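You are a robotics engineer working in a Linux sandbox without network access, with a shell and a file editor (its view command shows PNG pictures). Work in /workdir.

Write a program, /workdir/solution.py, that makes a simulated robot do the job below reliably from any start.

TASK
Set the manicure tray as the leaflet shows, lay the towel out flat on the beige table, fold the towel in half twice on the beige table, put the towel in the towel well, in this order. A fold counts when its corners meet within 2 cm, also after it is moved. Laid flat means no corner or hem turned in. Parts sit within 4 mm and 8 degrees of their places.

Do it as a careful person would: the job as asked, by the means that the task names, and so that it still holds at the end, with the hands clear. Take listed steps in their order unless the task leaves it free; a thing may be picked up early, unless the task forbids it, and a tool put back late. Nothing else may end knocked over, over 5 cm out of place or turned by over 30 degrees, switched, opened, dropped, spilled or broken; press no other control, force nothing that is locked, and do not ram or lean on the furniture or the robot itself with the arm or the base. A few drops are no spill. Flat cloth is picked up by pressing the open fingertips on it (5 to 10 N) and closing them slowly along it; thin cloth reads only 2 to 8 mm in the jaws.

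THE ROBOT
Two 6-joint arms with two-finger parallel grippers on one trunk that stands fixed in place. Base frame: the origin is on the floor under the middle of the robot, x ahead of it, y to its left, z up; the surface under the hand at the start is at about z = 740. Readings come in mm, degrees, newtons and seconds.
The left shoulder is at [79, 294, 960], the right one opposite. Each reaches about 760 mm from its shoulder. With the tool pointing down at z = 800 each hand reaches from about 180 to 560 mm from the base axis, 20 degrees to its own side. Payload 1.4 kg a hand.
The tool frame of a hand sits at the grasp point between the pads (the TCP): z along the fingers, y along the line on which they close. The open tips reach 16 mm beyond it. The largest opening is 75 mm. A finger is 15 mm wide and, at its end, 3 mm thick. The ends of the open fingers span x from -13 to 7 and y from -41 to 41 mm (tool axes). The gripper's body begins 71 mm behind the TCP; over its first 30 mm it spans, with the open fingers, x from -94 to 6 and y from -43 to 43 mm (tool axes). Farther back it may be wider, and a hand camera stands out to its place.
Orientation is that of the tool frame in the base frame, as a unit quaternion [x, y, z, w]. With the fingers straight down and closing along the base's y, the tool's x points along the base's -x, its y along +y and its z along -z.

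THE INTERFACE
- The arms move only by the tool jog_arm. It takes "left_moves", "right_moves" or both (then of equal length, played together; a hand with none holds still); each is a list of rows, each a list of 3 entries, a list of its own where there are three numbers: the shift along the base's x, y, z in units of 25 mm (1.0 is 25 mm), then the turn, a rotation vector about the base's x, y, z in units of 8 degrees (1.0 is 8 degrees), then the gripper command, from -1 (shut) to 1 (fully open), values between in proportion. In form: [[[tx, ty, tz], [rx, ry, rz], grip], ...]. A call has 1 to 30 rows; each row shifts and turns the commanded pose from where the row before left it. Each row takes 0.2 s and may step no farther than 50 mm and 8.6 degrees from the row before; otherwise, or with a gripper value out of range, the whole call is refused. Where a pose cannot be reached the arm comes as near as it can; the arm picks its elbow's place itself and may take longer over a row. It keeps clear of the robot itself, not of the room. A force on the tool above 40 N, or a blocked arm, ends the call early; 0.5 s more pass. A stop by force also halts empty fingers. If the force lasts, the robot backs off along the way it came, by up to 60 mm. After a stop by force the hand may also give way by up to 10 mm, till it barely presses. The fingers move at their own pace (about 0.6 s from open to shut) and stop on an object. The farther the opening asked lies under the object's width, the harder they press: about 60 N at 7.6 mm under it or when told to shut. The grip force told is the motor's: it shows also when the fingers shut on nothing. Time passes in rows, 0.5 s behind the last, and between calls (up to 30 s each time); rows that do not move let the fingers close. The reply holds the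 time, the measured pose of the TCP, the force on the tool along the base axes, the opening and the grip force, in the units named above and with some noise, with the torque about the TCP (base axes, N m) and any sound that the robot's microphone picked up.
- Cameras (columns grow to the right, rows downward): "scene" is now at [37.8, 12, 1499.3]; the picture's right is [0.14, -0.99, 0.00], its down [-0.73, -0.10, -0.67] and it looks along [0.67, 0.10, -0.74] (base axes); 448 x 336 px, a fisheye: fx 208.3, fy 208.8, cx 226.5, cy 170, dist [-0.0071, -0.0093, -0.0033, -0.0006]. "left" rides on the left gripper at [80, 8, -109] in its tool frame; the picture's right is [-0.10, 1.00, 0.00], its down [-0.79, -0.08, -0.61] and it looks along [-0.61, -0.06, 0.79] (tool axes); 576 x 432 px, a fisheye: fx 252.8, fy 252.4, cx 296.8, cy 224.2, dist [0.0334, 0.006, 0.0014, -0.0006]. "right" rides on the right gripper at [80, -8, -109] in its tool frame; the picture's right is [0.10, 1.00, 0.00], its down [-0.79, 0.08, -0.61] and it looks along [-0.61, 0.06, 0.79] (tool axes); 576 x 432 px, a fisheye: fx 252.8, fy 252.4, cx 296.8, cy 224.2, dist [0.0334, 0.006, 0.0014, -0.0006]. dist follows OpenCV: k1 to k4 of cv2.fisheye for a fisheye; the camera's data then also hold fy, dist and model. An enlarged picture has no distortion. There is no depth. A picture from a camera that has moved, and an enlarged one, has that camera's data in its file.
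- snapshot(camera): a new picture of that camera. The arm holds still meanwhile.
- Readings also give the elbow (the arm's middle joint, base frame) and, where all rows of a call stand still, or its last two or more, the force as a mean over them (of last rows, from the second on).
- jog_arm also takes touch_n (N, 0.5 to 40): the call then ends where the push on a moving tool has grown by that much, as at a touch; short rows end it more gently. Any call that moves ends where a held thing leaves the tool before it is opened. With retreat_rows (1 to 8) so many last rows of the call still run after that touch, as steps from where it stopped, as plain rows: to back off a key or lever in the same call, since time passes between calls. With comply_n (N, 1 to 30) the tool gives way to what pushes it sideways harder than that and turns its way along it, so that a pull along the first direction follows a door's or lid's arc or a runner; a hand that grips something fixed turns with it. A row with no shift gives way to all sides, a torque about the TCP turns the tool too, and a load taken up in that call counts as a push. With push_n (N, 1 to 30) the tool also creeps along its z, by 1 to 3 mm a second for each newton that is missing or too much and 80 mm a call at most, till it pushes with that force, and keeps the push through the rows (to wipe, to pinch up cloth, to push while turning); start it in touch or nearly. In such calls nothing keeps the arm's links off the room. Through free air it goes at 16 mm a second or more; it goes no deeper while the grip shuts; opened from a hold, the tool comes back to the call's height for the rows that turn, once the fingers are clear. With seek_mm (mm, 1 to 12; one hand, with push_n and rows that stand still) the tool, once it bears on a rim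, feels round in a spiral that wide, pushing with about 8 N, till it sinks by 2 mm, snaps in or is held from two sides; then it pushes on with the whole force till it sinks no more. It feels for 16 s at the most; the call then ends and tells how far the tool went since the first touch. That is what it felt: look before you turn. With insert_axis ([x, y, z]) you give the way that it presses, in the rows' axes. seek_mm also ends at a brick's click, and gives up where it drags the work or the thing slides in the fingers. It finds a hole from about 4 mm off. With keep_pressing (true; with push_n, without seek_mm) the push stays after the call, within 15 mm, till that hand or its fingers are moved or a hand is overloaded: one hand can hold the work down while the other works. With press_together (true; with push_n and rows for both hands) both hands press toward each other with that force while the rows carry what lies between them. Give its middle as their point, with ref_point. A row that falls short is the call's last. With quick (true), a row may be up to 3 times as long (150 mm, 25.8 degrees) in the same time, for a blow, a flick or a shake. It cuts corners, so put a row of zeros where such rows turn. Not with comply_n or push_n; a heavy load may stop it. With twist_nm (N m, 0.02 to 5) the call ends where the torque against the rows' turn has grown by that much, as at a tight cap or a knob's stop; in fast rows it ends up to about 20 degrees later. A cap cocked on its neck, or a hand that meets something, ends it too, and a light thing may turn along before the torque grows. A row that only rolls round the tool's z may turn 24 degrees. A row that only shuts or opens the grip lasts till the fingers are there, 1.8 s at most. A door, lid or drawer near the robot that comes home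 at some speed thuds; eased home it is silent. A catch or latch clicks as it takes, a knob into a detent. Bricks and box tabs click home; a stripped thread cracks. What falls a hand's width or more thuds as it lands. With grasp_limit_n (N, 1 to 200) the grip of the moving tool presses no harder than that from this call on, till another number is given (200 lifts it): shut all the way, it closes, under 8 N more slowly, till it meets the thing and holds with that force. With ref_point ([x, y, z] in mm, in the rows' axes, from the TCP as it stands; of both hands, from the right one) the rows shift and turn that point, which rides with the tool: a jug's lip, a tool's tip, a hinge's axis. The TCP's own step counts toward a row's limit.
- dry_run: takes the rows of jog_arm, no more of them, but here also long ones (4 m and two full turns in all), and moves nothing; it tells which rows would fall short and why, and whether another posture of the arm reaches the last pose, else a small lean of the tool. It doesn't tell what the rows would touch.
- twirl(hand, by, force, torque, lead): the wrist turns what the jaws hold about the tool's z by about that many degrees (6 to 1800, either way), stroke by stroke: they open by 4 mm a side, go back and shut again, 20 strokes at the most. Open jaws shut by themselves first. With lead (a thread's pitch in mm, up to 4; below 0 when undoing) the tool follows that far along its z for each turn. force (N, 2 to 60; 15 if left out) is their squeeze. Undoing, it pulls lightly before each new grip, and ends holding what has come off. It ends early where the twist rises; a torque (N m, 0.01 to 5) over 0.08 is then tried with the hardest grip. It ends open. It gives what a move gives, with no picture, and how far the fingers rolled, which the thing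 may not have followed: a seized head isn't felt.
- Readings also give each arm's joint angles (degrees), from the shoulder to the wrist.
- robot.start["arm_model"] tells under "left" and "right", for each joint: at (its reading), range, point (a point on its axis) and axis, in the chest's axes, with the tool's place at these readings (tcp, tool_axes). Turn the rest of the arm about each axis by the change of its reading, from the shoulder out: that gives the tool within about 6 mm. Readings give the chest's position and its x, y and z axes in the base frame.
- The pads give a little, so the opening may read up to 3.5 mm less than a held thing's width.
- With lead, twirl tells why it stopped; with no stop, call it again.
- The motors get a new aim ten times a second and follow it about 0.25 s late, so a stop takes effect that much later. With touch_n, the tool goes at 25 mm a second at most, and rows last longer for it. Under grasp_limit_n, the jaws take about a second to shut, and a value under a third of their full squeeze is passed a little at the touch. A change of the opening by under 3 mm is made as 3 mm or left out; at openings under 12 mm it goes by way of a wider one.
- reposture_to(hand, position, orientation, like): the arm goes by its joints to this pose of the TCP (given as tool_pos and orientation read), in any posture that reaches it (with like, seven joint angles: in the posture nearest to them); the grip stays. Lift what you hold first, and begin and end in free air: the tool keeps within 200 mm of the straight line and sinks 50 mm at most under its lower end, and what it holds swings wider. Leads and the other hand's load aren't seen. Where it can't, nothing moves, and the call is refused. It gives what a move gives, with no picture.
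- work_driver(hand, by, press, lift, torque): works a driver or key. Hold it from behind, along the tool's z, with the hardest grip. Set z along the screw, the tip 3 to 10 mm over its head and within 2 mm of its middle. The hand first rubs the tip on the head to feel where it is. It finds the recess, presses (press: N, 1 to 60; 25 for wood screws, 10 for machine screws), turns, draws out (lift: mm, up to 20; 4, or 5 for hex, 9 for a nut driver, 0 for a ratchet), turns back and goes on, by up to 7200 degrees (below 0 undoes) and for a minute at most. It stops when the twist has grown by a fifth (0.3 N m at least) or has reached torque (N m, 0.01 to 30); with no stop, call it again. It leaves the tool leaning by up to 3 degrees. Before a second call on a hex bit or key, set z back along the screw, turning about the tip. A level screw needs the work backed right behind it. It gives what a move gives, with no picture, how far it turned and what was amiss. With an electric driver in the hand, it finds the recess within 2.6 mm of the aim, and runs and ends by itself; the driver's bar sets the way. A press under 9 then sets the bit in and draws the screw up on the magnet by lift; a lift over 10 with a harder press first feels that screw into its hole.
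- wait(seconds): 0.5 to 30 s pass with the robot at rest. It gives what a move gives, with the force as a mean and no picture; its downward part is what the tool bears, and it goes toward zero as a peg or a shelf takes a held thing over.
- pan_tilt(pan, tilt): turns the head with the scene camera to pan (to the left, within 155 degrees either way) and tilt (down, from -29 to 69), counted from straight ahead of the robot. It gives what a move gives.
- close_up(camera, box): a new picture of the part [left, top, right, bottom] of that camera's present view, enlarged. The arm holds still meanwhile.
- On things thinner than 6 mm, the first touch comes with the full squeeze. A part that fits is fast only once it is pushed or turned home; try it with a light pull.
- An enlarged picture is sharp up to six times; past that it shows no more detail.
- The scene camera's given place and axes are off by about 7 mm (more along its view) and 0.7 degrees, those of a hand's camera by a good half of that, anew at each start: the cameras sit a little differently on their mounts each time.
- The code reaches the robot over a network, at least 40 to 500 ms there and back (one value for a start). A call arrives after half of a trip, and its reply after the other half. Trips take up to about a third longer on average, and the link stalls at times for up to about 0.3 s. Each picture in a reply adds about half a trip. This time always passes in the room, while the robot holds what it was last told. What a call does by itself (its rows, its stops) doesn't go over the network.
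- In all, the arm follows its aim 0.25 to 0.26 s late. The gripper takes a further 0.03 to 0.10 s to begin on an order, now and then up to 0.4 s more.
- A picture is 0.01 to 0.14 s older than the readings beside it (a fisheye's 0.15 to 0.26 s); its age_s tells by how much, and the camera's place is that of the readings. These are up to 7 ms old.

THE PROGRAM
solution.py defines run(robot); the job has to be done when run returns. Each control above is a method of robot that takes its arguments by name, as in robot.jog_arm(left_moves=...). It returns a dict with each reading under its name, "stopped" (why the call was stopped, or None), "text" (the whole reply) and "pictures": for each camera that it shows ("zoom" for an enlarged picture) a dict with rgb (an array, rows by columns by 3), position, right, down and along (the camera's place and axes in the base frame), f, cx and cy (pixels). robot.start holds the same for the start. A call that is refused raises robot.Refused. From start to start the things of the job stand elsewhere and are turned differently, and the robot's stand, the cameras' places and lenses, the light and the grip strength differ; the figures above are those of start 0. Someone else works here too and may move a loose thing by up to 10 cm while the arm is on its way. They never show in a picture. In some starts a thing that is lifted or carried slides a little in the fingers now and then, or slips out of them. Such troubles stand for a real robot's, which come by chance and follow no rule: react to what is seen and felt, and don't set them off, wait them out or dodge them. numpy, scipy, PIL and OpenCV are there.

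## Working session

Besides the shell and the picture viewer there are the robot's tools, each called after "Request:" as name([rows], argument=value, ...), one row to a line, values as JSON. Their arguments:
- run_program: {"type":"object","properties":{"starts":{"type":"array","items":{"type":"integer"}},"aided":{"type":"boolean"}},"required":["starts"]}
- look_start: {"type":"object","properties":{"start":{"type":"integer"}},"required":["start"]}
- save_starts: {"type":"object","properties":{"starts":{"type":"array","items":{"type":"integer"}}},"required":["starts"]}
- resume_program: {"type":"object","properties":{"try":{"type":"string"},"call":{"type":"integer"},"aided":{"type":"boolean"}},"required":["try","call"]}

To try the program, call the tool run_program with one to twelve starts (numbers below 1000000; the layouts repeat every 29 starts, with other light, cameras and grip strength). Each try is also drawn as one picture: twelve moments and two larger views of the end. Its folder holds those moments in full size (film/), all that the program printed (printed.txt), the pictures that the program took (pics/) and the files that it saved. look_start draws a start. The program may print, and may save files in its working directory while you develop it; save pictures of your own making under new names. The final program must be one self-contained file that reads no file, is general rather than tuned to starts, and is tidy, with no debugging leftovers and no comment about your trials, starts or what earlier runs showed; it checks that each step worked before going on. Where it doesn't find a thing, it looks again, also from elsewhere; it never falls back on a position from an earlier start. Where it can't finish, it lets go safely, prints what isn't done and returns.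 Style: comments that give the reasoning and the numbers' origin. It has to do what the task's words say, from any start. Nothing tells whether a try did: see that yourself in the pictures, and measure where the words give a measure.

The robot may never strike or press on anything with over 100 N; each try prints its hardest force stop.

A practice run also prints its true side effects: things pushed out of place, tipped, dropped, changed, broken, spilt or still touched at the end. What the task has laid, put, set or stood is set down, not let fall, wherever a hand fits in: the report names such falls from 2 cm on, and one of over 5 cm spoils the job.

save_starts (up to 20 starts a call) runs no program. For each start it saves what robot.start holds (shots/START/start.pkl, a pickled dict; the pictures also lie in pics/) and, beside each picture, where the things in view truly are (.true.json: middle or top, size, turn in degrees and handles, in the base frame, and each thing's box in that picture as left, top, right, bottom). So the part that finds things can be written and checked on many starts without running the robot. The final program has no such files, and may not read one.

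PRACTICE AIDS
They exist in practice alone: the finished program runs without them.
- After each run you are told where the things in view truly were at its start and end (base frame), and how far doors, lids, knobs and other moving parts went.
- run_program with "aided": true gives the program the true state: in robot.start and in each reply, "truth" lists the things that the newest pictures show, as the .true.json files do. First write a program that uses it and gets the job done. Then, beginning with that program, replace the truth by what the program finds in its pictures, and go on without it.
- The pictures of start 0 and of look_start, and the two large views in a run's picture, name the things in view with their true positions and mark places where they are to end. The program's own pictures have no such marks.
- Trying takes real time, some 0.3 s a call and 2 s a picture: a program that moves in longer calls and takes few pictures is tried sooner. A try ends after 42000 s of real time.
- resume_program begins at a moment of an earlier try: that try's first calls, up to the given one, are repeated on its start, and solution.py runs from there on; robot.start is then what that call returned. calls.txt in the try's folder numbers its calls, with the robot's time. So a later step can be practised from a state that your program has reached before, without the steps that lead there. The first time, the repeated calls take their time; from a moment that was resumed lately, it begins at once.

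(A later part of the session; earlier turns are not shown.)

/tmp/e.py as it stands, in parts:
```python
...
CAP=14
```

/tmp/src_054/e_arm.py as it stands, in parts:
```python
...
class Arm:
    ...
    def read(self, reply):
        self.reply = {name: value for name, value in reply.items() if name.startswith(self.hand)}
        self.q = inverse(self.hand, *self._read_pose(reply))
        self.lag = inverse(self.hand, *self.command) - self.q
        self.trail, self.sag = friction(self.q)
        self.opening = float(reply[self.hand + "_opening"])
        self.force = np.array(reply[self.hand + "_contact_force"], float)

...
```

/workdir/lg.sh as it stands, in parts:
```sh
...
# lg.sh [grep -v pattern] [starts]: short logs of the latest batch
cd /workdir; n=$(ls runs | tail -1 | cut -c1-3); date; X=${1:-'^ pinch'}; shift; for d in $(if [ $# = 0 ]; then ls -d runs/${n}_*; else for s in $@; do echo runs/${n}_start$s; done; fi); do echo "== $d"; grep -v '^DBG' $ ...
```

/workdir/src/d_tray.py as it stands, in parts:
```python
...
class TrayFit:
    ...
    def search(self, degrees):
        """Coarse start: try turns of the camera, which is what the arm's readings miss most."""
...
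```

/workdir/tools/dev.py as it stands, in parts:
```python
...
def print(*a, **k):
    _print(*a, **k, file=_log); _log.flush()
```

Request:
run_program(starts=[88,93,95,97,100,102,104,105,107,109,110,111], aided=true)

```text
start 88: the program ran to its end; ended at 1121 s after 772 calls; force stops 0; side effects: none; picture: runs/059_start88/film.png
truly, at the start (base frame, mm): manicure tray middle [385.0, -49.0, 752.0], turned -91.0 degrees; hand lotion bottle middle [468.0, -427.0, 758.0], turned 4.0 degrees; cleanser bottle middle [348.0, -471.0, 782.0], turned -127.0 degrees; shine block middle [304.0, -408.0, 782.0], turned -79.0 degrees; salon file middle [524.0, -246.0, 805.0], turned -88.0 degrees; soaking cup middle [529.0, -316.0, 769.0], turned 127.0 degrees; cuticle cream jar middle [515.0, -491.0, 762.0], turned 22.0 degrees; dappen pot middle [458.0, -296.0, 766.0], turned -3.0 degrees; cuticle pusher middle [379.0, -332.0, 806.0], turned -88.0 degrees; towel middle [475.0, 195.0, 764.0], its own corners [[572.0, 256.0, 744.0], [485.0, 208.0, 743.0], [319.0, 156.0, 749.0], [517.0, 267.0, 763.0]], 25% lying open; beige table top [627.0, -440.0, 740.0], turned -90.0 degrees; towel well top [324.0, -47.0, 746.0], turned -91.0 degrees; manicure board middle [413.0, -290.0, 754.0], turned -88.0 degrees
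truly, at the end (base frame, mm): manicure tray middle [385.0, -49.0, 752.0], turned -91.0 degrees; hand lotion bottle middle [509.0, 30.0, 795.0], turned 66.0 degrees; cleanser bottle middle [508.0, -34.0, 788.0], turned -8.0 degrees; shine block middle [507.0, -90.0, 788.0], turned -1.0 degrees; salon file middle [506.0, -141.0, 801.0], turned -92.0 degrees; soaking cup middle [446.0, 25.0, 767.0], turned 140.0 degrees; cuticle cream jar middle [445.0, -41.0, 768.0], turned 95.0 degrees; dappen pot middle [444.0, -96.0, 764.0], turned 96.0 degrees; cuticle pusher middle [443.0, -144.0, 802.0], turned 1.0 degrees; towel middle [325.0, -53.0, 758.0], its own corners [[391.0, -133.0, 762.0], [389.0, -131.0, 754.0], [377.0, -132.0, 749.0], [375.0, -135.0, 769.0]], 27% lying open; beige table top [627.0, -440.0, 740.0], turned -90.0 degrees; towel well top [323.0, -47.0, 746.0], turned -91.0 degrees

start 93: the program ran to its end; ended at 1682 s after 980 calls; force stops 0; side effects: none; picture: runs/059_start93/film.png
truly, at the start (base frame, mm): manicure tray middle [431.0, 29.0, 752.0], turned 102.0 degrees; hand lotion bottle middle [304.0, -271.0, 797.0], turned 25.0 degrees; cleanser bottle middle [562.0, -381.0, 782.0], turned -133.0 degrees; shine block middle [379.0, -383.0, 782.0], turned 25.0 degrees; salon file middle [523.0, -215.0, 805.0], turned -90.0 degrees; soaking cup middle [450.0, -374.0, 761.0], turned -165.0 degrees; cuticle cream jar middle [233.0, -209.0, 762.0], turned 113.0 degrees; dappen pot middle [447.0, -245.0, 766.0], turned -104.0 degrees; cuticle pusher middle [375.0, -295.0, 806.0], turned -90.0 degrees; towel middle [398.0, 211.0, 764.0], its own corners [[484.0, 286.0, 744.0], [407.0, 224.0, 743.0], [255.0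, 142.0, 747.0], [420.0, 285.0, 755.0]], 23% lying open; beige table top [627.0, -390.0, 740.0], turned -90.0 degrees; towel well top [492.0, 42.0, 746.0], turned 102.0 degrees; manicure board middle [410.0, -255.0, 754.0], turned -90.0 degrees
truly, at the end (base frame, mm): manicure tray middle [439.0, 5.0, 752.0], turned 99.0 degrees; hand lotion bottle middle [331.0, -95.0, 795.0], turned 78.0 degrees; cleanser bottle middle [322.0, -32.0, 788.0], turned -6.0 degrees; shine block middle [312.0, 24.0, 788.0], turned 98.0 degrees; salon file middle [305.0, 76.0, 801.0], turned -81.0 degrees; soaking cup middle [391.0, -80.0, 767.0], turned -97.0 degrees; cuticle cream jar middle [381.0, -15.0, 768.0], turned -165.0 degrees; dappen pot middle [373.0, 42.0, 764.0], turned -126.0 degrees; cuticle pusher middle [366.0, 89.0, 802.0], turned -53.0 degrees; towel middle [457.0, 300.0, 746.0], its own corners [[302.0, 421.0, 744.0], [319.0, 166.0, 743.0], [513.0, 175.0, 779.0], [572.0, 420.0, 743.0]], 75% lying open; beige table top [627.0, -390.0, 740.0], turned -90.0 degrees; towel well top [501.0, 14.0, 746.0], turned 99.0 degrees

start 95: the program ran to its end; ended at 1000 s after 710 calls; force stops 0; side effects: none; picture: runs/059_start95/film.png
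truly, at the start (base frame, mm): manicure tray middle [437.0, -94.0, 752.0], turned -85.0 degrees; hand lotion bottle middle [365.0, -559.0, 789.0], turned -25.0 degrees; cleanser bottle middle [243.0, -297.0, 782.0], turned -88.0 degrees; shine block middle [412.0, -479.0, 782.0], turned 83.0 degrees; salon file middle [523.0, -315.0, 805.0], turned -90.0 degrees; soaking cup middle [249.0, -414.0, 767.0], turned -48.0 degrees; cuticle cream jar middle [300.0, -313.0, 770.0], turned -90.0 degrees; dappen pot middle [595.0, -360.0, 758.0], turned -163.0 degrees; cuticle pusher middle [375.0, -395.0, 806.0], turned -90.0 degrees; towel middle [478.0, 97.0, 763.0], its own corners [[582.0, 144.0, 746.0], [491.0, 105.0, 742.0], [312.0, 89.0, 752.0], [537.0, 157.0, 776.0]], 26% lying open; beige table top [627.0, -490.0, 740.0], turned -90.0 degrees; towel well top [375.0, -99.0, 746.0], turned -85.0 degrees; manicure board middle [410.0, -355.0, 754.0], turned -90.0 degrees
truly, at the end (base frame, mm): manicure tray middle [437.0, -94.0, 752.0], turned -85.0 degrees; hand lotion bottle middle [551.0, -3.0, 795.0], turned 39.0 degrees; cleanser bottle middle [557.0, -67.0, 788.0], turned 66.0 degrees; shine block middle [561.0, -122.0, 788.0], turned -179.0 degrees; salon file middle [567.0, -174.0, 801.0], turned -84.0 degrees; soaking cup middle [491.0, -14.0, 767.0], turned 90.0 degrees; cuticle cream jar middle [496.0, -80.0, 768.0], turned 20.0 degrees; dappen pot middle [500.0, -135.0, 764.0], turned -99.0 degrees; cuticle pusher middle [505.0, -182.0, 802.0], turned 20.0 degrees; towel middle [382.0, -104.0, 758.0], its own corners [[329.0, -196.0, 754.0], [332.0, -194.0, 760.0], [336.0, -177.0, 767.0], [338.0, -192.0, 749.0]], 27% lying open; beige table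 top [627.0, -490.0, 740.0], turned -90.0 degrees; towel well top [375.0, -99.0, 746.0], turned -85.0 degrees

start 97: the program ran to its end; ended at 1181 s after 817 calls; force stops 0; side effects: none; picture: runs/059_start97/film.png
truly, at the start (base frame, mm): manicure tray middle [421.0, -88.0, 752.0], turned -79.0 degrees; hand lotion bottle middle [588.0, -526.0, 789.0], turned -62.0 degrees; cleanser bottle middle [578.0, -263.0, 755.0], turned -74.0 degrees; shine block middle [342.0, -317.0, 790.0], turned -7.0 degrees; salon file middle [496.0, -290.0, 805.0], turned -83.0 degrees; soaking cup middle [285.0, -442.0, 766.0], turned 34.0 degrees; cuticle cream jar middle [556.0, -364.0, 767.0], turned -107.0 degrees; dappen pot middle [487.0, -487.0, 758.0], turned 48.0 degrees; cuticle pusher middle [358.0, -386.0, 806.0], turned -83.0 degrees; towel middle [487.0, 195.0, 761.0], its own corners [[583.0, 252.0, 746.0], [495.0, 203.0, 742.0], [325.0, 166.0, 751.0], [539.0, 282.0, 748.0]], 32% lying open; beige table top [627.0, -490.0, 740.0], turned -90.0 degrees; towel well top [360.0, -100.0, 746.0], turned -79.0 degrees; manicure board middle [388.0, -342.0, 754.0], turned -83.0 degrees
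truly, at the end (base frame, mm): manicure tray middle [421.0, -115.0, 752.0], turned -75.0 degrees; hand lotion bottle middle [517.0, -4.0, 795.0], turned 46.0 degrees; cleanser bottle middle [534.0, -66.0, 788.0], turned -21.0 degrees; shine block middle [548.0, -118.0, 788.0], turned 15.0 degrees; salon file middle [564.0, -169.0, 801.0], turned -75.0 degrees; soaking cup middle [458.0, -26.0, 767.0], turned 120.0 degrees; cuticle cream jar middle [476.0, -90.0, 768.0], turned -40.0 degrees; dappen pot middle [491.0, -143.0, 764.0], turned 111.0 degrees; cuticle pusher middle [504.0, -189.0, 802.0], turned -50.0 degrees; towel middle [364.0, -126.0, 758.0], its own corners [[313.0, -214.0, 753.0], [329.0, -225.0, 761.0], [333.0, -214.0, 770.0], [329.0, -214.0, 749.0]], 27% lying open; beige table top [627.0, -490.0, 740.0], turned -90.0 degrees; towel well top [361.0, -132.0, 746.0], turned -75.0 degrees

start 100: the program ran to its end; ended at 1876 s after 1177 calls; force stops 0; side effects: none; picture: runs/059_start100/film.png
truly, at the start (base frame, mm): manicure tray middle [429.0, -88.0, 752.0], turned 179.0 degrees; hand lotion bottle middle [619.0, -229.0, 789.0], turned 171.0 degrees; cleanser bottle middle [653.0, -424.0, 782.0], turned 52.0 degrees; shine block middle [709.0, -484.0, 782.0], turned 43.0 degrees; salon file middle [573.0, -315.0, 805.0], turned -90.0 degrees; soaking cup middle [492.0, -391.0, 769.0], turned -89.0 degrees; cuticle cream jar middle [293.0, -311.0, 766.0], turned -96.0 degrees; dappen pot middle [472.0, -488.0, 758.0], turned -34.0 degrees; cuticle pusher middle [425.0, -395.0, 806.0], turned -90.0 degrees; towel middle [480.0, 211.0, 762.0], its own corners [[578.0, 265.0, 745.0], [489.0, 219.0, 743.0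], [322.0, 187.0, 769.0], [538.0, 294.0, 750.0]], 31% lying open; beige table top [677.0, -490.0, 740.0], turned -90.0 degrees; towel well top [430.0, -26.0, 746.0], turned 179.0 degrees; manicure board middle [460.0, -355.0, 754.0], turned -90.0 degrees
truly, at the end (base frame, mm): manicure tray middle [434.0, -125.0, 752.0], turned 180.0 degrees; hand lotion bottle middle [515.0, -247.0, 795.0], turned -158.0 degrees; cleanser bottle middle [450.0, -247.0, 788.0], turned 52.0 degrees; shine block middle [394.0, -247.0, 788.0], turned -179.0 degrees; salon file middle [342.0, -250.0, 801.0], turned 0.0 degrees; soaking cup middle [510.0, -184.0, 767.0], turned -73.0 degrees; cuticle cream jar middle [443.0, -185.0, 768.0], turned 116.0 degrees; dappen pot middle [387.0, -184.0, 764.0], turned -140.0 degrees; cuticle pusher middle [340.0, -184.0, 802.0], turned -18.0 degrees; towel middle [436.0, -74.0, 758.0], its own corners [[361.0, -1.0, 755.0], [362.0, -4.0, 768.0], [366.0, -18.0, 771.0], [358.0, -15.0, 749.0]], 28% lying open; beige table top [677.0, -490.0, 740.0], turned -90.0 degrees; towel well top [434.0, -63.0, 746.0], turned 180.0 degrees

start 102: the program ran to its end; ended at 1474 s after 949 calls; force stops 0; side effects: none; picture: runs/059_start102/film.png
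truly, at the start (base frame, mm): manicure tray middle [456.0, -40.0, 752.0], turned -102.0 degrees; hand lotion bottle middle [530.0, -504.0, 789.0], turned -154.0 degrees; cleanser bottle middle [588.0, -462.0, 782.0], turned 166.0 degrees; shine block middle [291.0, -218.0, 782.0], turned 171.0 degrees; salon file middle [573.0, -265.0, 805.0], turned -90.0 degrees; soaking cup middle [290.0, -340.0, 765.0], turned 88.0 degrees; cuticle cream jar middle [330.0, -469.0, 762.0], turned -130.0 degrees; cuticle pusher middle [425.0, -345.0, 806.0], turned -90.0 degrees; towel middle [457.0, 189.0, 764.0], its own corners [[532.0, 274.0, 744.0], [463.0, 201.0, 743.0], [313.0, 115.0, 753.0], [486.0, 270.0, 750.0]], 27% lying open; beige table top [677.0, -440.0, 740.0], turned -90.0 degrees; towel well top [395.0, -27.0, 746.0], turned -102.0 degrees; manicure board middle [460.0, -305.0, 754.0], turned -90.0 degrees
truly, at the end (base frame, mm): manicure tray middle [455.0, -54.0, 752.0], turned -99.0 degrees; hand lotion bottle middle [588.0, 7.0, 795.0], turned -117.0 degrees; cleanser bottle middle [578.0, -57.0, 788.0], turned -110.0 degrees; shine block middle [569.0, -111.0, 788.0], turned 81.0 degrees; salon file middle [561.0, -163.0, 801.0], turned -98.0 degrees; soaking cup middle [526.0, 11.0, 767.0], turned 170.0 degrees; cuticle cream jar middle [516.0, -54.0, 768.0], turned -108.0 degrees; dappen pot middle [507.0, -109.0, 764.0], turned 64.0 degrees; cuticle pusher middle [499.0, -156.0, 802.0], turned -6.0 degrees; towel middle [381.0, 283.0, 746.0], its own corners [[295.0, 168.0, 745.0], [303.0, 417.0, 751.0], [306.0, 407.0, 743.0], [304.0, 148.0, 747.0]], 52% lying open; beige table top [677.0, -440.0, 740.0], turned -90.0 degrees; towel well top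 [394.0, -44.0, 746.0], turned -99.0 degrees

start 104: the program ran to its end; ended at 944 s after 720 calls; force stops 0; side effects: none; picture: runs/059_start104/film.png
truly, at the start (base frame, mm): manicure tray middle [458.0, -15.0, 752.0], turned -104.0 degrees; hand lotion bottle middle [530.0, -233.0, 797.0], turned 174.0 degrees; cleanser bottle middle [525.0, -377.0, 782.0], turned 8.0 degrees; shine block middle [392.0, -368.0, 782.0], turned 134.0 degrees; salon file middle [573.0, -215.0, 805.0], turned -90.0 degrees; soaking cup middle [648.0, -314.0, 761.0], turned -71.0 degrees; cuticle cream jar middle [350.0, -213.0, 770.0], turned -90.0 degrees; dappen pot middle [512.0, -475.0, 758.0], turned 72.0 degrees; cuticle pusher middle [425.0, -295.0, 806.0], turned -90.0 degrees; towel middle [447.0, 195.0, 766.0], its own corners [[535.0, 265.0, 744.0], [451.0, 211.0, 743.0], [298.0, 131.0, 759.0], [510.0, 225.0, 810.0]], 22% lying open; beige table top [677.0, -390.0, 740.0], turned -90.0 degrees; towel well top [398.0, -1.0, 746.0], turned -104.0 degrees; manicure board middle [460.0, -255.0, 754.0], turned -90.0 degrees
truly, at the end (base frame, mm): manicure tray middle [458.0, -15.0, 752.0], turned -104.0 degrees; hand lotion bottle middle [596.0, 36.0, 795.0], turned 161.0 degrees; cleanser bottle middle [581.0, -27.0, 788.0], turned 48.0 degrees; shine block middle [569.0, -82.0, 788.0], turned 166.0 degrees; salon file middle [555.0, -132.0, 801.0], turned -104.0 degrees; soaking cup middle [534.0, 44.0, 767.0], turned -55.0 degrees; cuticle cream jar middle [518.0, -20.0, 768.0], turned -120.0 degrees; dappen pot middle [506.0, -74.0, 764.0], turned 117.0 degrees; cuticle pusher middle [494.0, -120.0, 802.0], turned -14.0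 degrees; towel middle [397.0, -13.0, 758.0], its own corners [[311.0, -81.0, 755.0], [321.0, -76.0, 766.0], [331.0, -60.0, 769.0], [321.0, -80.0, 749.0]], 28% lying open; beige table top [677.0, -390.0, 740.0], turned -90.0 degrees; towel well top [398.0, -1.0, 746.0], turned -104.0 degrees

start 105: the program ran to its end; ended at 1051 s after 749 calls; force stops 0; side effects: none; picture: runs/059_start105/film.png
truly, at the start (base frame, mm): manicure tray middle [425.0, -77.0, 752.0], turned -103.0 degrees; hand lotion bottle middle [530.0, -460.0, 789.0], turned -111.0 degrees; cleanser bottle middle [460.0, -417.0, 790.0], turned 121.0 degrees; shine block middle [532.0, -572.0, 782.0], turned 28.0 degrees; salon file middle [523.0, -315.0, 805.0], turned -90.0 degrees; soaking cup middle [311.0, -520.0, 761.0], turned 170.0 degrees; cuticle cream jar middle [288.0, -353.0, 770.0], turned 35.0 degrees; dappen pot middle [369.0, -349.0, 766.0], turned 149.0 degrees; cuticle pusher middle [375.0, -395.0, 806.0], turned -90.0 degrees; towel middle [462.0, 127.0, 763.0], its own corners [[563.0, 184.0, 745.0], [471.0, 140.0, 743.0], [302.0, 109.0, 747.0], [510.0, 202.0, 755.0]], 26% lying open; beige table top [627.0, -490.0, 740.0], turned -90.0 degrees; towel well top [364.0, -63.0, 746.0], turned -103.0 degrees; manicure board middle [410.0, -355.0, 754.0], turned -90.0 degrees
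truly, at the end (base frame, mm): manicure tray middle [429.0, -101.0, 752.0], turned -98.0 degrees; hand lotion bottle middle [560.0, -37.0, 795.0], turned -60.0 degrees; cleanser bottle middle [552.0, -101.0, 788.0], turned -128.0 degrees; shine block middle [544.0, -155.0, 788.0], turned 173.0 degrees; salon file middle [538.0, -207.0, 801.0], turned -98.0 degrees; soaking cup middle [497.0, -34.0, 767.0], turned -139.0 degrees; cuticle cream jar middle [489.0, -100.0, 768.0], turned 132.0 degrees; dappen pot middle [482.0, -155.0, 764.0], turned -95.0 degrees; cuticle pusher middle [475.0, -202.0, 802.0], turned 7.0 degrees; towel middle [371.0, -87.0, 762.0], its own corners [[291.0, -136.0, 760.0], [293.0, -149.0, 773.0], [322.0, -149.0, 814.0], [317.0, -148.0, 748.0]], 25% lying open; beige table top [627.0, -490.0, 740.0], turned -90.0 degrees; towel well top [367.0, -93.0, 746.0], turned -98.0 degrees

start 107: the program ran to its end; ended at 1084 s after 772 calls; force stops 0; side effects: none; picture: runs/059_start107/film.png
truly, at the start (base frame, mm): manicure tray middle [403.0, -81.0, 752.0], turned -90.0 degrees; hand lotion bottle middle [260.0, -513.0, 789.0], turned -160.0 degrees; cleanser bottle middle [472.0, -444.0, 782.0], turned 25.0 degrees; shine block middle [578.0, -254.0, 752.0], turned -91.0 degrees; salon file middle [480.0, -262.0, 805.0], turned -93.0 degrees; soaking cup middle [233.0, -302.0, 769.0], turned 103.0 degrees; cuticle cream jar middle [334.0, -239.0, 770.0], turned 161.0 degrees; dappen pot middle [407.0, -491.0, 758.0], turned 145.0 degrees; cuticle pusher middle [328.0, -334.0, 806.0], turned -93.0 degrees; towel middle [388.0, 264.0, 763.0], its own corners [[501.0, 276.0, 743.0], [397.0, 267.0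, 742.0], [236.0, 285.0, 750.0], [458.0, 327.0, 747.0]], 31% lying open; beige table top [577.0, -440.0, 740.0], turned -90.0 degrees; towel well top [341.0, -80.0, 746.0], turned -90.0 degrees; manicure board middle [365.0, -296.0, 754.0], turned -93.0 degrees
truly, at the end (base frame, mm): manicure tray middle [403.0, -81.0, 752.0], turned -90.0 degrees; hand lotion bottle middle [525.0, 1.0, 795.0], turned -10.0 degrees; cleanser bottle middle [526.0, -63.0, 788.0], turned 130.0 degrees; shine block middle [525.0, -119.0, 788.0], turned 90.0 degrees; salon file middle [525.0, -171.0, 801.0], turned -91.0 degrees; soaking cup middle [463.0, -5.0, 767.0], turned -152.0 degrees; cuticle cream jar middle [463.0, -71.0, 768.0], turned 146.0 degrees; dappen pot middle [463.0, -127.0, 764.0], turned -155.0 degrees; cuticle pusher middle [463.0, -175.0, 802.0], turned -153.0 degrees; towel middle [342.0, -85.0, 758.0], its own corners [[408.0, -165.0, 760.0], [413.0, -159.0, 753.0], [400.0, -161.0, 749.0], [395.0, -165.0, 772.0]], 28% lying open; beige table top [577.0, -440.0, 740.0], turned -90.0 degrees; towel well top [341.0, -80.0, 746.0], turned -90.0 degrees

start 109: the program ran to its end; ended at 938 s after 712 calls; force stops 0; side effects: none; picture: runs/059_start109/film.png
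truly, at the start (base frame, mm): manicure tray middle [429.0, 1.0, 752.0], turned -78.0 degrees; hand lotion bottle middle [345.0, -239.0, 797.0], turned 155.0 degrees; cleanser bottle middle [467.0, -278.0, 790.0], turned 128.0 degrees; shine block middle [521.0, -263.0, 790.0], turned -128.0 degrees; salon file middle [523.0, -215.0, 805.0], turned -90.0 degrees; soaking cup middle [466.0, -390.0, 761.0], turned -24.0 degrees; cuticle cream jar middle [368.0, -500.0, 762.0], turned -49.0 degrees; dappen pot middle [353.0, -432.0, 758.0], turned 95.0 degrees; cuticle pusher middle [375.0, -295.0, 806.0], turned -90.0 degrees; towel middle [407.0, 314.0, 763.0], its own corners [[507.0, 364.0, 745.0], [414.0, 324.0, 743.0], [244.0, 303.0, 753.0], [460.0, 383.0, 750.0]], 26% lying open; beige table top [627.0, -390.0, 740.0], turned -90.0 degrees; towel well top [369.0, -12.0, 746.0], turned -78.0 degrees; manicure board middle [410.0, -255.0, 754.0], turned -90.0 degrees
truly, at the end (base frame, mm): manicure tray middle [433.0, -16.0, 752.0], turned -74.0 degrees; hand lotion bottle middle [527.0, 97.0, 795.0], turned -113.0 degrees; cleanser bottle middle [545.0, 35.0, 788.0], turned 144.0 degrees; shine block middle [560.0, -18.0, 788.0], turned -163.0 degrees; salon file middle [574.0, -69.0, 801.0], turned -74.0 degrees; soaking cup middle [469.0, 74.0, 767.0], turned 8.0 degrees; cuticle cream jar middle [487.0, 10.0, 768.0], turned 73.0 degrees; dappen pot middle [503.0, -44.0, 764.0], turned -111.0 degrees; cuticle pusher middle [516.0, -90.0, 802.0], turned -42.0 degrees; towel middle [381.0, -37.0, 758.0], its own corners [[339.0, -134.0, 754.0], [343.0, -130.0, 767.0], [340.0, -112.0, 771.0], [355.0, -133.0, 749.0]], 27% lying open; beige table top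 [627.0, -390.0, 740.0], turned -90.0 degrees; towel well top [373.0, -33.0, 746.0], turned -74.0 degrees

start 110: the program ran to its end; ended at 1256 s after 814 calls; force stops 0; side effects: none; picture: runs/059_start110/film.png
truly, at the start (base frame, mm): manicure tray middle [447.0, -110.0, 752.0], turned 94.0 degrees; hand lotion bottle middle [472.0, -544.0, 789.0], turned 45.0 degrees; cleanser bottle middle [474.0, -248.0, 767.0], turned 3.0 degrees; shine block middle [595.0, -433.0, 782.0], turned 70.0 degrees; salon file middle [523.0, -316.0, 805.0], turned -90.0 degrees; soaking cup middle [398.0, -305.0, 769.0], turned -140.0 degrees; cuticle cream jar middle [321.0, -356.0, 770.0], turned -57.0 degrees; dappen pot middle [405.0, -472.0, 758.0], turned -9.0 degrees; cuticle pusher middle [375.0, -395.0, 806.0], turned -90.0 degrees; towel middle [467.0, 146.0, 762.0], its own corners [[543.0, 227.0, 744.0], [473.0, 155.0, 743.0], [320.0, 69.0, 748.0], [493.0, 229.0, 750.0]], 30% lying open; beige table top [627.0, -490.0, 740.0], turned -90.0 degrees; towel well top [509.0, -106.0, 746.0], turned 94.0 degrees; manicure board middle [410.0, -355.0, 754.0], turned -90.0 degrees
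truly, at the end (base frame, mm): manicure tray middle [447.0, -110.0, 752.0], turned 94.0 degrees; hand lotion bottle middle [331.0, -202.0, 795.0], turned 52.0 degrees; cleanser bottle middle [326.0, -138.0, 788.0], turned 90.0 degrees; shine block middle [322.0, -82.0, 788.0], turned -176.0 degrees; salon file middle [318.0, -30.0, 801.0], turned 94.0 degrees; soaking cup middle [392.0, -191.0, 767.0], turned 179.0 degrees; cuticle cream jar middle [388.0, -125.0, 768.0], turned -86.0 degrees; dappen pot middle [384.0, -69.0, 764.0], turned 145.0 degrees; cuticle pusher middle [380.0, -21.0, 802.0], turned -44.0 degrees; towel middle [522.0, -105.0, 758.0], its own corners [[585.0, -182.0, 763.0], [596.0, -182.0, 752.0], [577.0, -189.0, 749.0], [559.0, -190.0, 769.0]], 27% lying open; beige table top [627.0, -490.0, 740.0], turned -90.0 degrees; towel well top [509.0, -106.0, 746.0], turned 94.0 degrees

start 111: the program ran to its end; ended at 890 s after 691 calls; force stops 0; side effects: none; picture: runs/059_start111/film.png
truly, at the start (base frame, mm): manicure tray middle [421.0, -14.0, 752.0], turned -96.0 degrees; hand lotion bottle middle [366.0, -454.0, 789.0], turned -107.0 degrees; cleanser bottle middle [342.0, -365.0, 782.0], turned 2.0 degrees; shine block middle [295.0, -437.0, 782.0], turned 67.0 degrees; salon file middle [523.0, -215.0, 805.0], turned -90.0 degrees; soaking cup middle [567.0, -410.0, 761.0], turned -109.0 degrees; cuticle cream jar middle [347.0, -212.0, 770.0], turned 119.0 degrees; dappen pot middle [580.0, -332.0, 758.0], turned 128.0 degrees; cuticle pusher middle [375.0, -295.0, 806.0], turned -90.0 degrees; towel middle [411.0, 250.0, 764.0], its own corners [[523.0, 262.0, 744.0], [420.0, 260.0, 743.0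], [260.0, 285.0, 753.0], [486.0, 294.0, 758.0]], 29% lying open; beige table top [628.0, -390.0, 740.0], turned -90.0 degrees; towel well top [359.0, -7.0, 746.0], turned -96.0 degrees; manicure board middle [410.0, -255.0, 754.0], turned -90.0 degrees
truly, at the end (base frame, mm): manicure tray middle [421.0, -14.0, 752.0], turned -96.0 degrees; hand lotion bottle middle [551.0, 54.0, 795.0], turned -82.0 degrees; cleanser bottle middle [544.0, -9.0, 788.0], turned 42.0 degrees; shine block middle [538.0, -64.0, 788.0], turned 174.0 degrees; salon file middle [533.0, -117.0, 801.0], turned -97.0 degrees; soaking cup middle [488.0, 55.0, 767.0], turned -99.0 degrees; cuticle cream jar middle [482.0, -11.0, 768.0], turned 129.0 degrees; dappen pot middle [476.0, -66.0, 764.0], turned 167.0 degrees; cuticle pusher middle [471.0, -113.0, 802.0], turned -5.0 degrees; towel middle [363.0, -17.0, 758.0], its own corners [[424.0, -99.0, 763.0], [425.0, -99.0, 753.0], [412.0, -98.0, 749.0], [411.0, -96.0, 767.0]], 27% lying open; beige table top [628.0, -390.0, 740.0], turned -90.0 degrees; towel well top [359.0, -7.0, 746.0], turned -96.0 degrees
```

```bash
cd /workdir && cat > sm.sh <<'E'
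#!/bin/bash
# one-line summaries of a batch
cd /workdir; b=${1:-$(ls runs | tail -1 | cut -c1-3)}; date
for d in $(ls -d runs/${b}_* | sort -t t -k3 -n); do s=${d#*start}; echo "== $s (L$((s%29))): $(grep -E ' call [0-9]+ t [0-9]+ \[\[' $d/log.txt | awk '{printf "%s ", $1}')"
grep -E 'PARTS|^Tray|STOP |EXC|CAP|^Towel|^Stopped|^Done|^Not done|DONE|TROUBLE' $d/log.txt | cut -c1-110 | tr '\n' '|'; echo
python3 - $d <<'P'
import sys,re
L=open(sys.argv[1]+'/log.txt').read().split('\n'); o=[]
for a,b in zip(L,L[1:]):
    if b.startswith('   GAPS'):
        g=sorted(map(float,re.search(r'\[(.*?)\]',b).group(1).split())); o.append('%s %d'%(a.split()[0][:6],g[1] if a.startswith('first') else g[-1]))
print('   gaps',*o)
P
done
E
chmod +x sm.sh; ./sm.sh
```

```text
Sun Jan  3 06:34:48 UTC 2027
== 88 (L1): None turn_over lay_flat first_fold second_fold put_in_well 
PARTS t 780 OK|Done.|PARTS t 1120 OK|
   gaps first_ 15 second 14 put_in 16
== 93 (L6): None turn_over lay_flat first_fold draw_out draw_corner lay_across lay_across draw_corner lay_across turn_over draw_corner lay_across turn_over 
PARTS t 761 OK|  STOP the arm stopped: row 6 (row 6: the arm would meet the robot's body; short by 13.0 mm and 2.0 degrees) [|Towel: the arm stopped: row 6 (row 6: the arm would meet the robot's body; short by 13.0 mm and 2.0 degrees)|CAP|PARTS t 1680 OK|
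   gaps first_ 31
== 95 (L8): None turn_over lay_flat first_fold second_fold put_in_well 
PARTS t 649 OK|Done.|PARTS t 999 OK|
   gaps first_ 20 second 24 put_in 20
== 97 (L10): None turn_over lay_flat first_fold second_fold put_in_well 
PARTS t 827 OK|Done.|PARTS t 1180 OK|
   gaps first_ 19 second 14 put_in 20
== 100 (L13): None turn_over draw_corner lay_across lay_across turn_over draw_corner lay_across shift shift lay_flat first_fold second_fold put_in_well 
Tray: the hand cannot get at the block|PARTS t 916 [('file', [-2.0, -3.0, 0.0], 5)]|Not done: standing the file in its hole.|PARTS t 1875 [('file', [-2.0, -3.0, 0.0], 5)]|
   gaps first_ 17 second 18 put_in 18
== 102 (L15): None turn_over draw_corner lay_across draw_corner lay_across lay_across draw_out draw_corner lay_across lay_across shift lay_flat first_fold 
PARTS t 623 OK|Towel: the right hand took a whole bunch|CAP|PARTS t 1473 OK|
   gaps first_ 22
== 104 (L17): None turn_over lay_flat first_fold second_fold put_in_well 
PARTS t 623 OK|Done.|PARTS t 943 OK|
   gaps first_ 23 second 32 put_in 29
== 105 (L18): None turn_over lay_flat first_fold second_fold put_in_well 
PARTS t 716 OK|Done.|PARTS t 1050 OK|
   gaps first_ 31 second 29 put_in 34
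== 107 (L20): None turn_over lay_flat first_fold second_fold put_in_well 
PARTS t 750 [('block', [0.0, -0.0, -0.0], 180)]|Not done: standing the block in its hole.|PARTS t 1082 [('block', [0.0, -0.0, -0.0], 180)]|
   gaps first_ 15 second 13 put_in 19
== 109 (L22): None turn_over lay_flat first_fold second_fold put_in_well 
PARTS t 610 OK|Done.|PARTS t 936 OK|
   gaps first_ 26 second 25 put_in 26
== 110 (L23): None turn_over lay_flat first_fold second_fold put_in_well 
  STOP the arm stopped: stopped in row 6 (right hand): the held thing left the tool; the commanded pose is now|Tray: the arm stopped: stopped in row 6 (right hand): the held thing left the tool; the commanded pose is now |PARTS t 900 OK|Done.|PARTS t 1254 OK|
   gaps first_ 23 second 27 put_in 38
== 111 (L24): None turn_over lay_flat first_fold second_fold put_in_well 
PARTS t 573 OK|Done.|PARTS t 889 OK|
   gaps first_ 16 second 18 put_in 14
```

```bash
cd /workdir && for s in 88 95 97 100 102 104 105 107 109 110 111 93; do echo "== $s $(grep ^site runs/059_start$s/log.txt | tail -1)"; grep -B4 -A1 -E "^first_fold" runs/059_start$s/log.txt | sed -E 's/ call [0-9]+ t [0-9]+//; s/ open.*rect/ rect/; s/, /,/g; s/ cost [0-9]+//' | grep -v '^lay_flat' | cut -c1-260; done
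```

```text
== 88 site [250. 104.] 0 fold 1 [290. 104.] 0 204.0 477.0
 pinch left [300.2 346.2] L 1 op 54.0 yaw -90 tilt 10 -> 4.1
 pinch right [300.  121.4] L 1 op 54.0 yaw 88 tilt 10 -> 4.3
  let ['r miss [5,4,5] slant 2 yaw 0','l miss [2,-1,-3] slant 0 yaw -0'] [[341,111],[355,344]] [[357,354,774],[341,102,775],[296,114,743],[331,370,743]]
first_fold [[324,357,752],[300,107,750],[294,114,743],[331,370,743]] rect [173. 273.]
   GAPS [251. 244.  15.   9. 264. 258.] [[1,244],[7,-6],[0,0],[6,258]] [752 750 743 743]
== 95 site [250.  64.] 0 fold -1 [290.  88.] 0 204.0 426.0
 pinch left [299.2 311.7] L 1 op 54.0 yaw -90 tilt 0 -> 7.2
 pinch right [293.4  86.6] L 1 op 54.0 yaw 83 tilt 20 -> 7.2
  let ['r miss [4,3,4] slant 11 yaw -0','l miss [-2,-1,-3] slant 20 yaw -0'] [[358,116],[363,346]] [[364,360,776],[357,105,777],[326,95,743],[318,351,743]]
first_fold [[316,357,754],[312,108,743],[326,94,743],[317,350,743]] rect [178. 274.]
   GAPS [249. 263.   7.  20. 242. 256.] [[4,249],[0,0],[14,-14],[5,242]] [754 743 743 743]
== 97 site [250.  88.] 0 fold -1 [290.  96.] 0 190.0 442.0
 pinch left [298.  333.3] L 1 op 54.0 yaw -81 tilt 0 -> 4.2
 pinch right [293.4 108.1] L 1 op 54.0 yaw 85 tilt 20 -> 6.1
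  let ['r miss [3,2,3] slant 11 yaw 0','l miss [1,-1,-3] slant 12 yaw 0'] [[339,123],[335,357]] [[329,372,777],[339,116,774],[307,102,744],[297,357,743]]
first_fold [[302,368,752],[298,118,747],[306,101,743],[297,356,743]] rect [174. 277.]
   GAPS [250. 267.  13.  19. 238. 255.] [[-3,267],[-9,17],[0,0],[-8,255]] [752 747 743 743]
== 100 site [300.  64.] 0 fold -1 [300.  96.] 0 268.0 424.0
 pinch left [346.8 310.5] L 1 op 54.0 yaw -93 tilt 0 -> 3.9
 pinch right [336.9  84.4] L 1 op 54.0 yaw 77 tilt 20 -> 4.1
  let ['r miss [3,4,2] slant 11 yaw 1','l miss [-3,-1,-2] slant 20 yaw -1'] [[360,118],[355,348]] [[356,363,778],[361,106,776],[329,96,743],[325,352,751]]
first_fold [[320,362,754],[320,110,745],[329,96,743],[323,352,743]] rect [175. 274.]
   GAPS [252. 266.  10.  17. 242. 256.] [[-8,266],[-9,14],[0,0],[-5,256]] [754 745 743 743]
== 102 site [280. 128.] 0 fold -1 [290. 160.] 0 248.0 489.0
 pinch left [331.2 380.9] L 1 op 54.0 yaw -70 tilt 0 -> 6.8
 pinch right [341.9 153.1] L 1 op 54.0 yaw -266 tilt 20 -> 4.3
  let ['r miss [2,2,3] slant 11 yaw -1','l miss [-1,-1,-3] slant 20 yaw -0'] [[334,178],[328,410]] [[336,174,773],[327,429,780],[298,416,743],[304,158,748]]
first_fold [[293,176,745],[294,425,751],[297,415,743],[302,156,747]] rect [175. 274.]
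   GAPS [249. 239.  22.  10. 269. 259.] [[-5,-239],[-3,10],[0,0],[5,-259]] [745 751 743 747]
== 104 site [290. 160.] -5 fold -1 [290. 192.] 0 258.0 520.0
 pinch left [343.3 400.4] L 1 op 54.0 yaw -88 tilt 0 -> 4.1
 pinch right [318.2 177.4] L 1 op 54.0 yaw 80 tilt 30 -> 3.7
  let ['r miss [0,4,4] slant 11 yaw 0','l miss [-6,-3,-5] slant 16 yaw -1'] [[330,216],[321,446]] [[310,464,778],[331,207,777],[298,193,743],[280,450,743]]
first_fold [[273,457,748],[283,209,743],[298,192,743],[279,449,743]] rect [177. 275.]
   GAPS [248. 266.  10.  23. 240. 258.] [[1,248],[0,0],[14,-18],[6,240]] [748 743 743 743]
== 105 site [260.  64.] 0 fold -1 [290.  96.] 0 226.0 422.0
 pinch left [308.5 306.6] L 1 op 54.0 yaw -90 tilt 0 -> 4.2
 pinch right [308.7  81.1] L 1 op 54.0 yaw 88 tilt 20 -> 4.0
  let ['r miss [3,1,3] slant 11 yaw -0','l miss [-2,-1,-2] slant 23 yaw 3'] [[335,117],[329,350]] [[326,363,781],[334,109,774],[321,96,743],[311,353,743]]
first_fold [[290,362,754],[294,111,744],[321,96,743],[310,353,743]] rect [162. 278.]
   GAPS [251. 268.  22.  31. 242. 257.] [[-25,267],[-27,16],[0,0],[-5,257]] [754 744 743 743]
== 107 site [250.  64.] 0 fold 1 [290.  64.] 0 182.0 470.0
 pinch left [297.4 309.4] L 1 op 54.0 yaw -90 tilt 10 -> 5.8
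 pinch right [297.2  84.1] L 1 op 54.0 yaw 86 tilt 10 -> 6.4
  let ['r miss [5,4,-2] slant 1 yaw 0','l miss [-1,-1,-2] slant 0 yaw -0'] [[344,68],[334,300]] [[331,313,773],[345,58,776],[307,67,743],[304,324,743]]
first_fold [[301,309,752],[305,56,749],[305,66,743],[305,323,743]] rect [173. 272.]
   GAPS [253. 243.  15.  10. 267. 257.] [[-5,243],[0,-10],[0,0],[0,257]] [752 749 743 743]
== 109 site [250. 176.] 0 fold -1 [290. 184.] 0 210.0 534.0
 pinch left [292.1 423.5] L 1 op 54.0 yaw -84 tilt 0 -> 4.0
 pinch right [278.5 197.1] L 1 op 54.0 yaw 90 tilt 20 -> 3.9
  let ['r miss [5,2,5] slant 10 yaw -5','l miss [1,-3,-3] slant 10 yaw -1'] [[344,202],[332,436]] [[325,455,778],[343,204,776],[312,182,743],[296,435,744]]
first_fold [[299,452,751],[298,203,743],[312,181,743],[295,435,743]] rect [176. 283.]
   GAPS [249. 271.  17.  26. 232. 254.] [[5,249],[0,0],[14,-22],[1,232]] [751 743 743 743]
== 110 site [260.  48.] 0 fold 1 [290.  40.] 0 206.0 422.0
 pinch left [311.3 292. ] L 1 op 54.0 yaw -100 tilt 10 -> 4.0
 pinch right [305.7  66.5] L 1 op 54.0 yaw 78 tilt 10 -> 4.0
  let ['r miss [3,2,-3] slant 1 yaw -0','l miss [3,-3,-3] slant 1 yaw -1'] [[361,39],[349,269]] [[349,273,774],[355,23,777],[314,35,743],[316,293,743]]
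first_fold [[310,270,748],[319,20,749],[314,35,743],[316,292,743]] rect [176. 274.]
   GAPS [250. 235.  23.  16. 272. 257.] [[-4,235],[6,-15],[0,0],[2,257]] [748 749 743 743]
== 111 site [250. 152.] 0 fold 1 [290. 152.] 0 196.0 532.0
 pinch left [298.  397.9] L 1 op 54.0 yaw -84 tilt 10 -> 5.9
 pinch right [293.  174.1] L 1 op 54.0 yaw 85 tilt 20 -> 4.0
  let ['r miss [3,4,4] slant 2 yaw -0','l miss [-2,-3,-2] slant 1 yaw -1'] [[359,150],[346,380]] [[335,397,768],[358,141,778],[323,148,743],[316,404,745]]
first_fold [[305,391,748],[319,138,748],[322,148,743],[315,403,745]] rect [176. 270.]
   GAPS [253. 244.  16.  10. 265. 256.] [[-5,244],[-4,-9],[0,0],[5,256]] [748 748 743 745]
== 93 site [250. 160.] 0 fold -1 [290. 184.] 0 206.0 516.0
 pinch left [288.9 409.5] L 1 op 54.0 yaw -75 tilt 0 -> 4.1
 pinch right [279.5 183.5] L 1 op 54.0 yaw 79 tilt 30 -> 4.9
  let ['r miss [1,7,6] slant 10 yaw 28','l miss [-1,-4,-3] slant 19 yaw -1'] [[330,213],[325,440]] [[316,462,775],[335,208,779],[303,189,743],[289,446,746]]
first_fold [[297,462,750],[288,215,743],[304,189,743],[289,445,744]] rect [178. 287.]
   GAPS [247. 273.  19.  31. 230. 257.] [[11,247],[0,0],[16,-27],[2,230]] [750 743 743 744]
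```

```bash
cd /workdir && python tools/holds.py v/m.png 330 059 95:2-5 104:2-5 105:2-5 109:2-5 110:2-5 93:2-4
```

```text
(no output)
```

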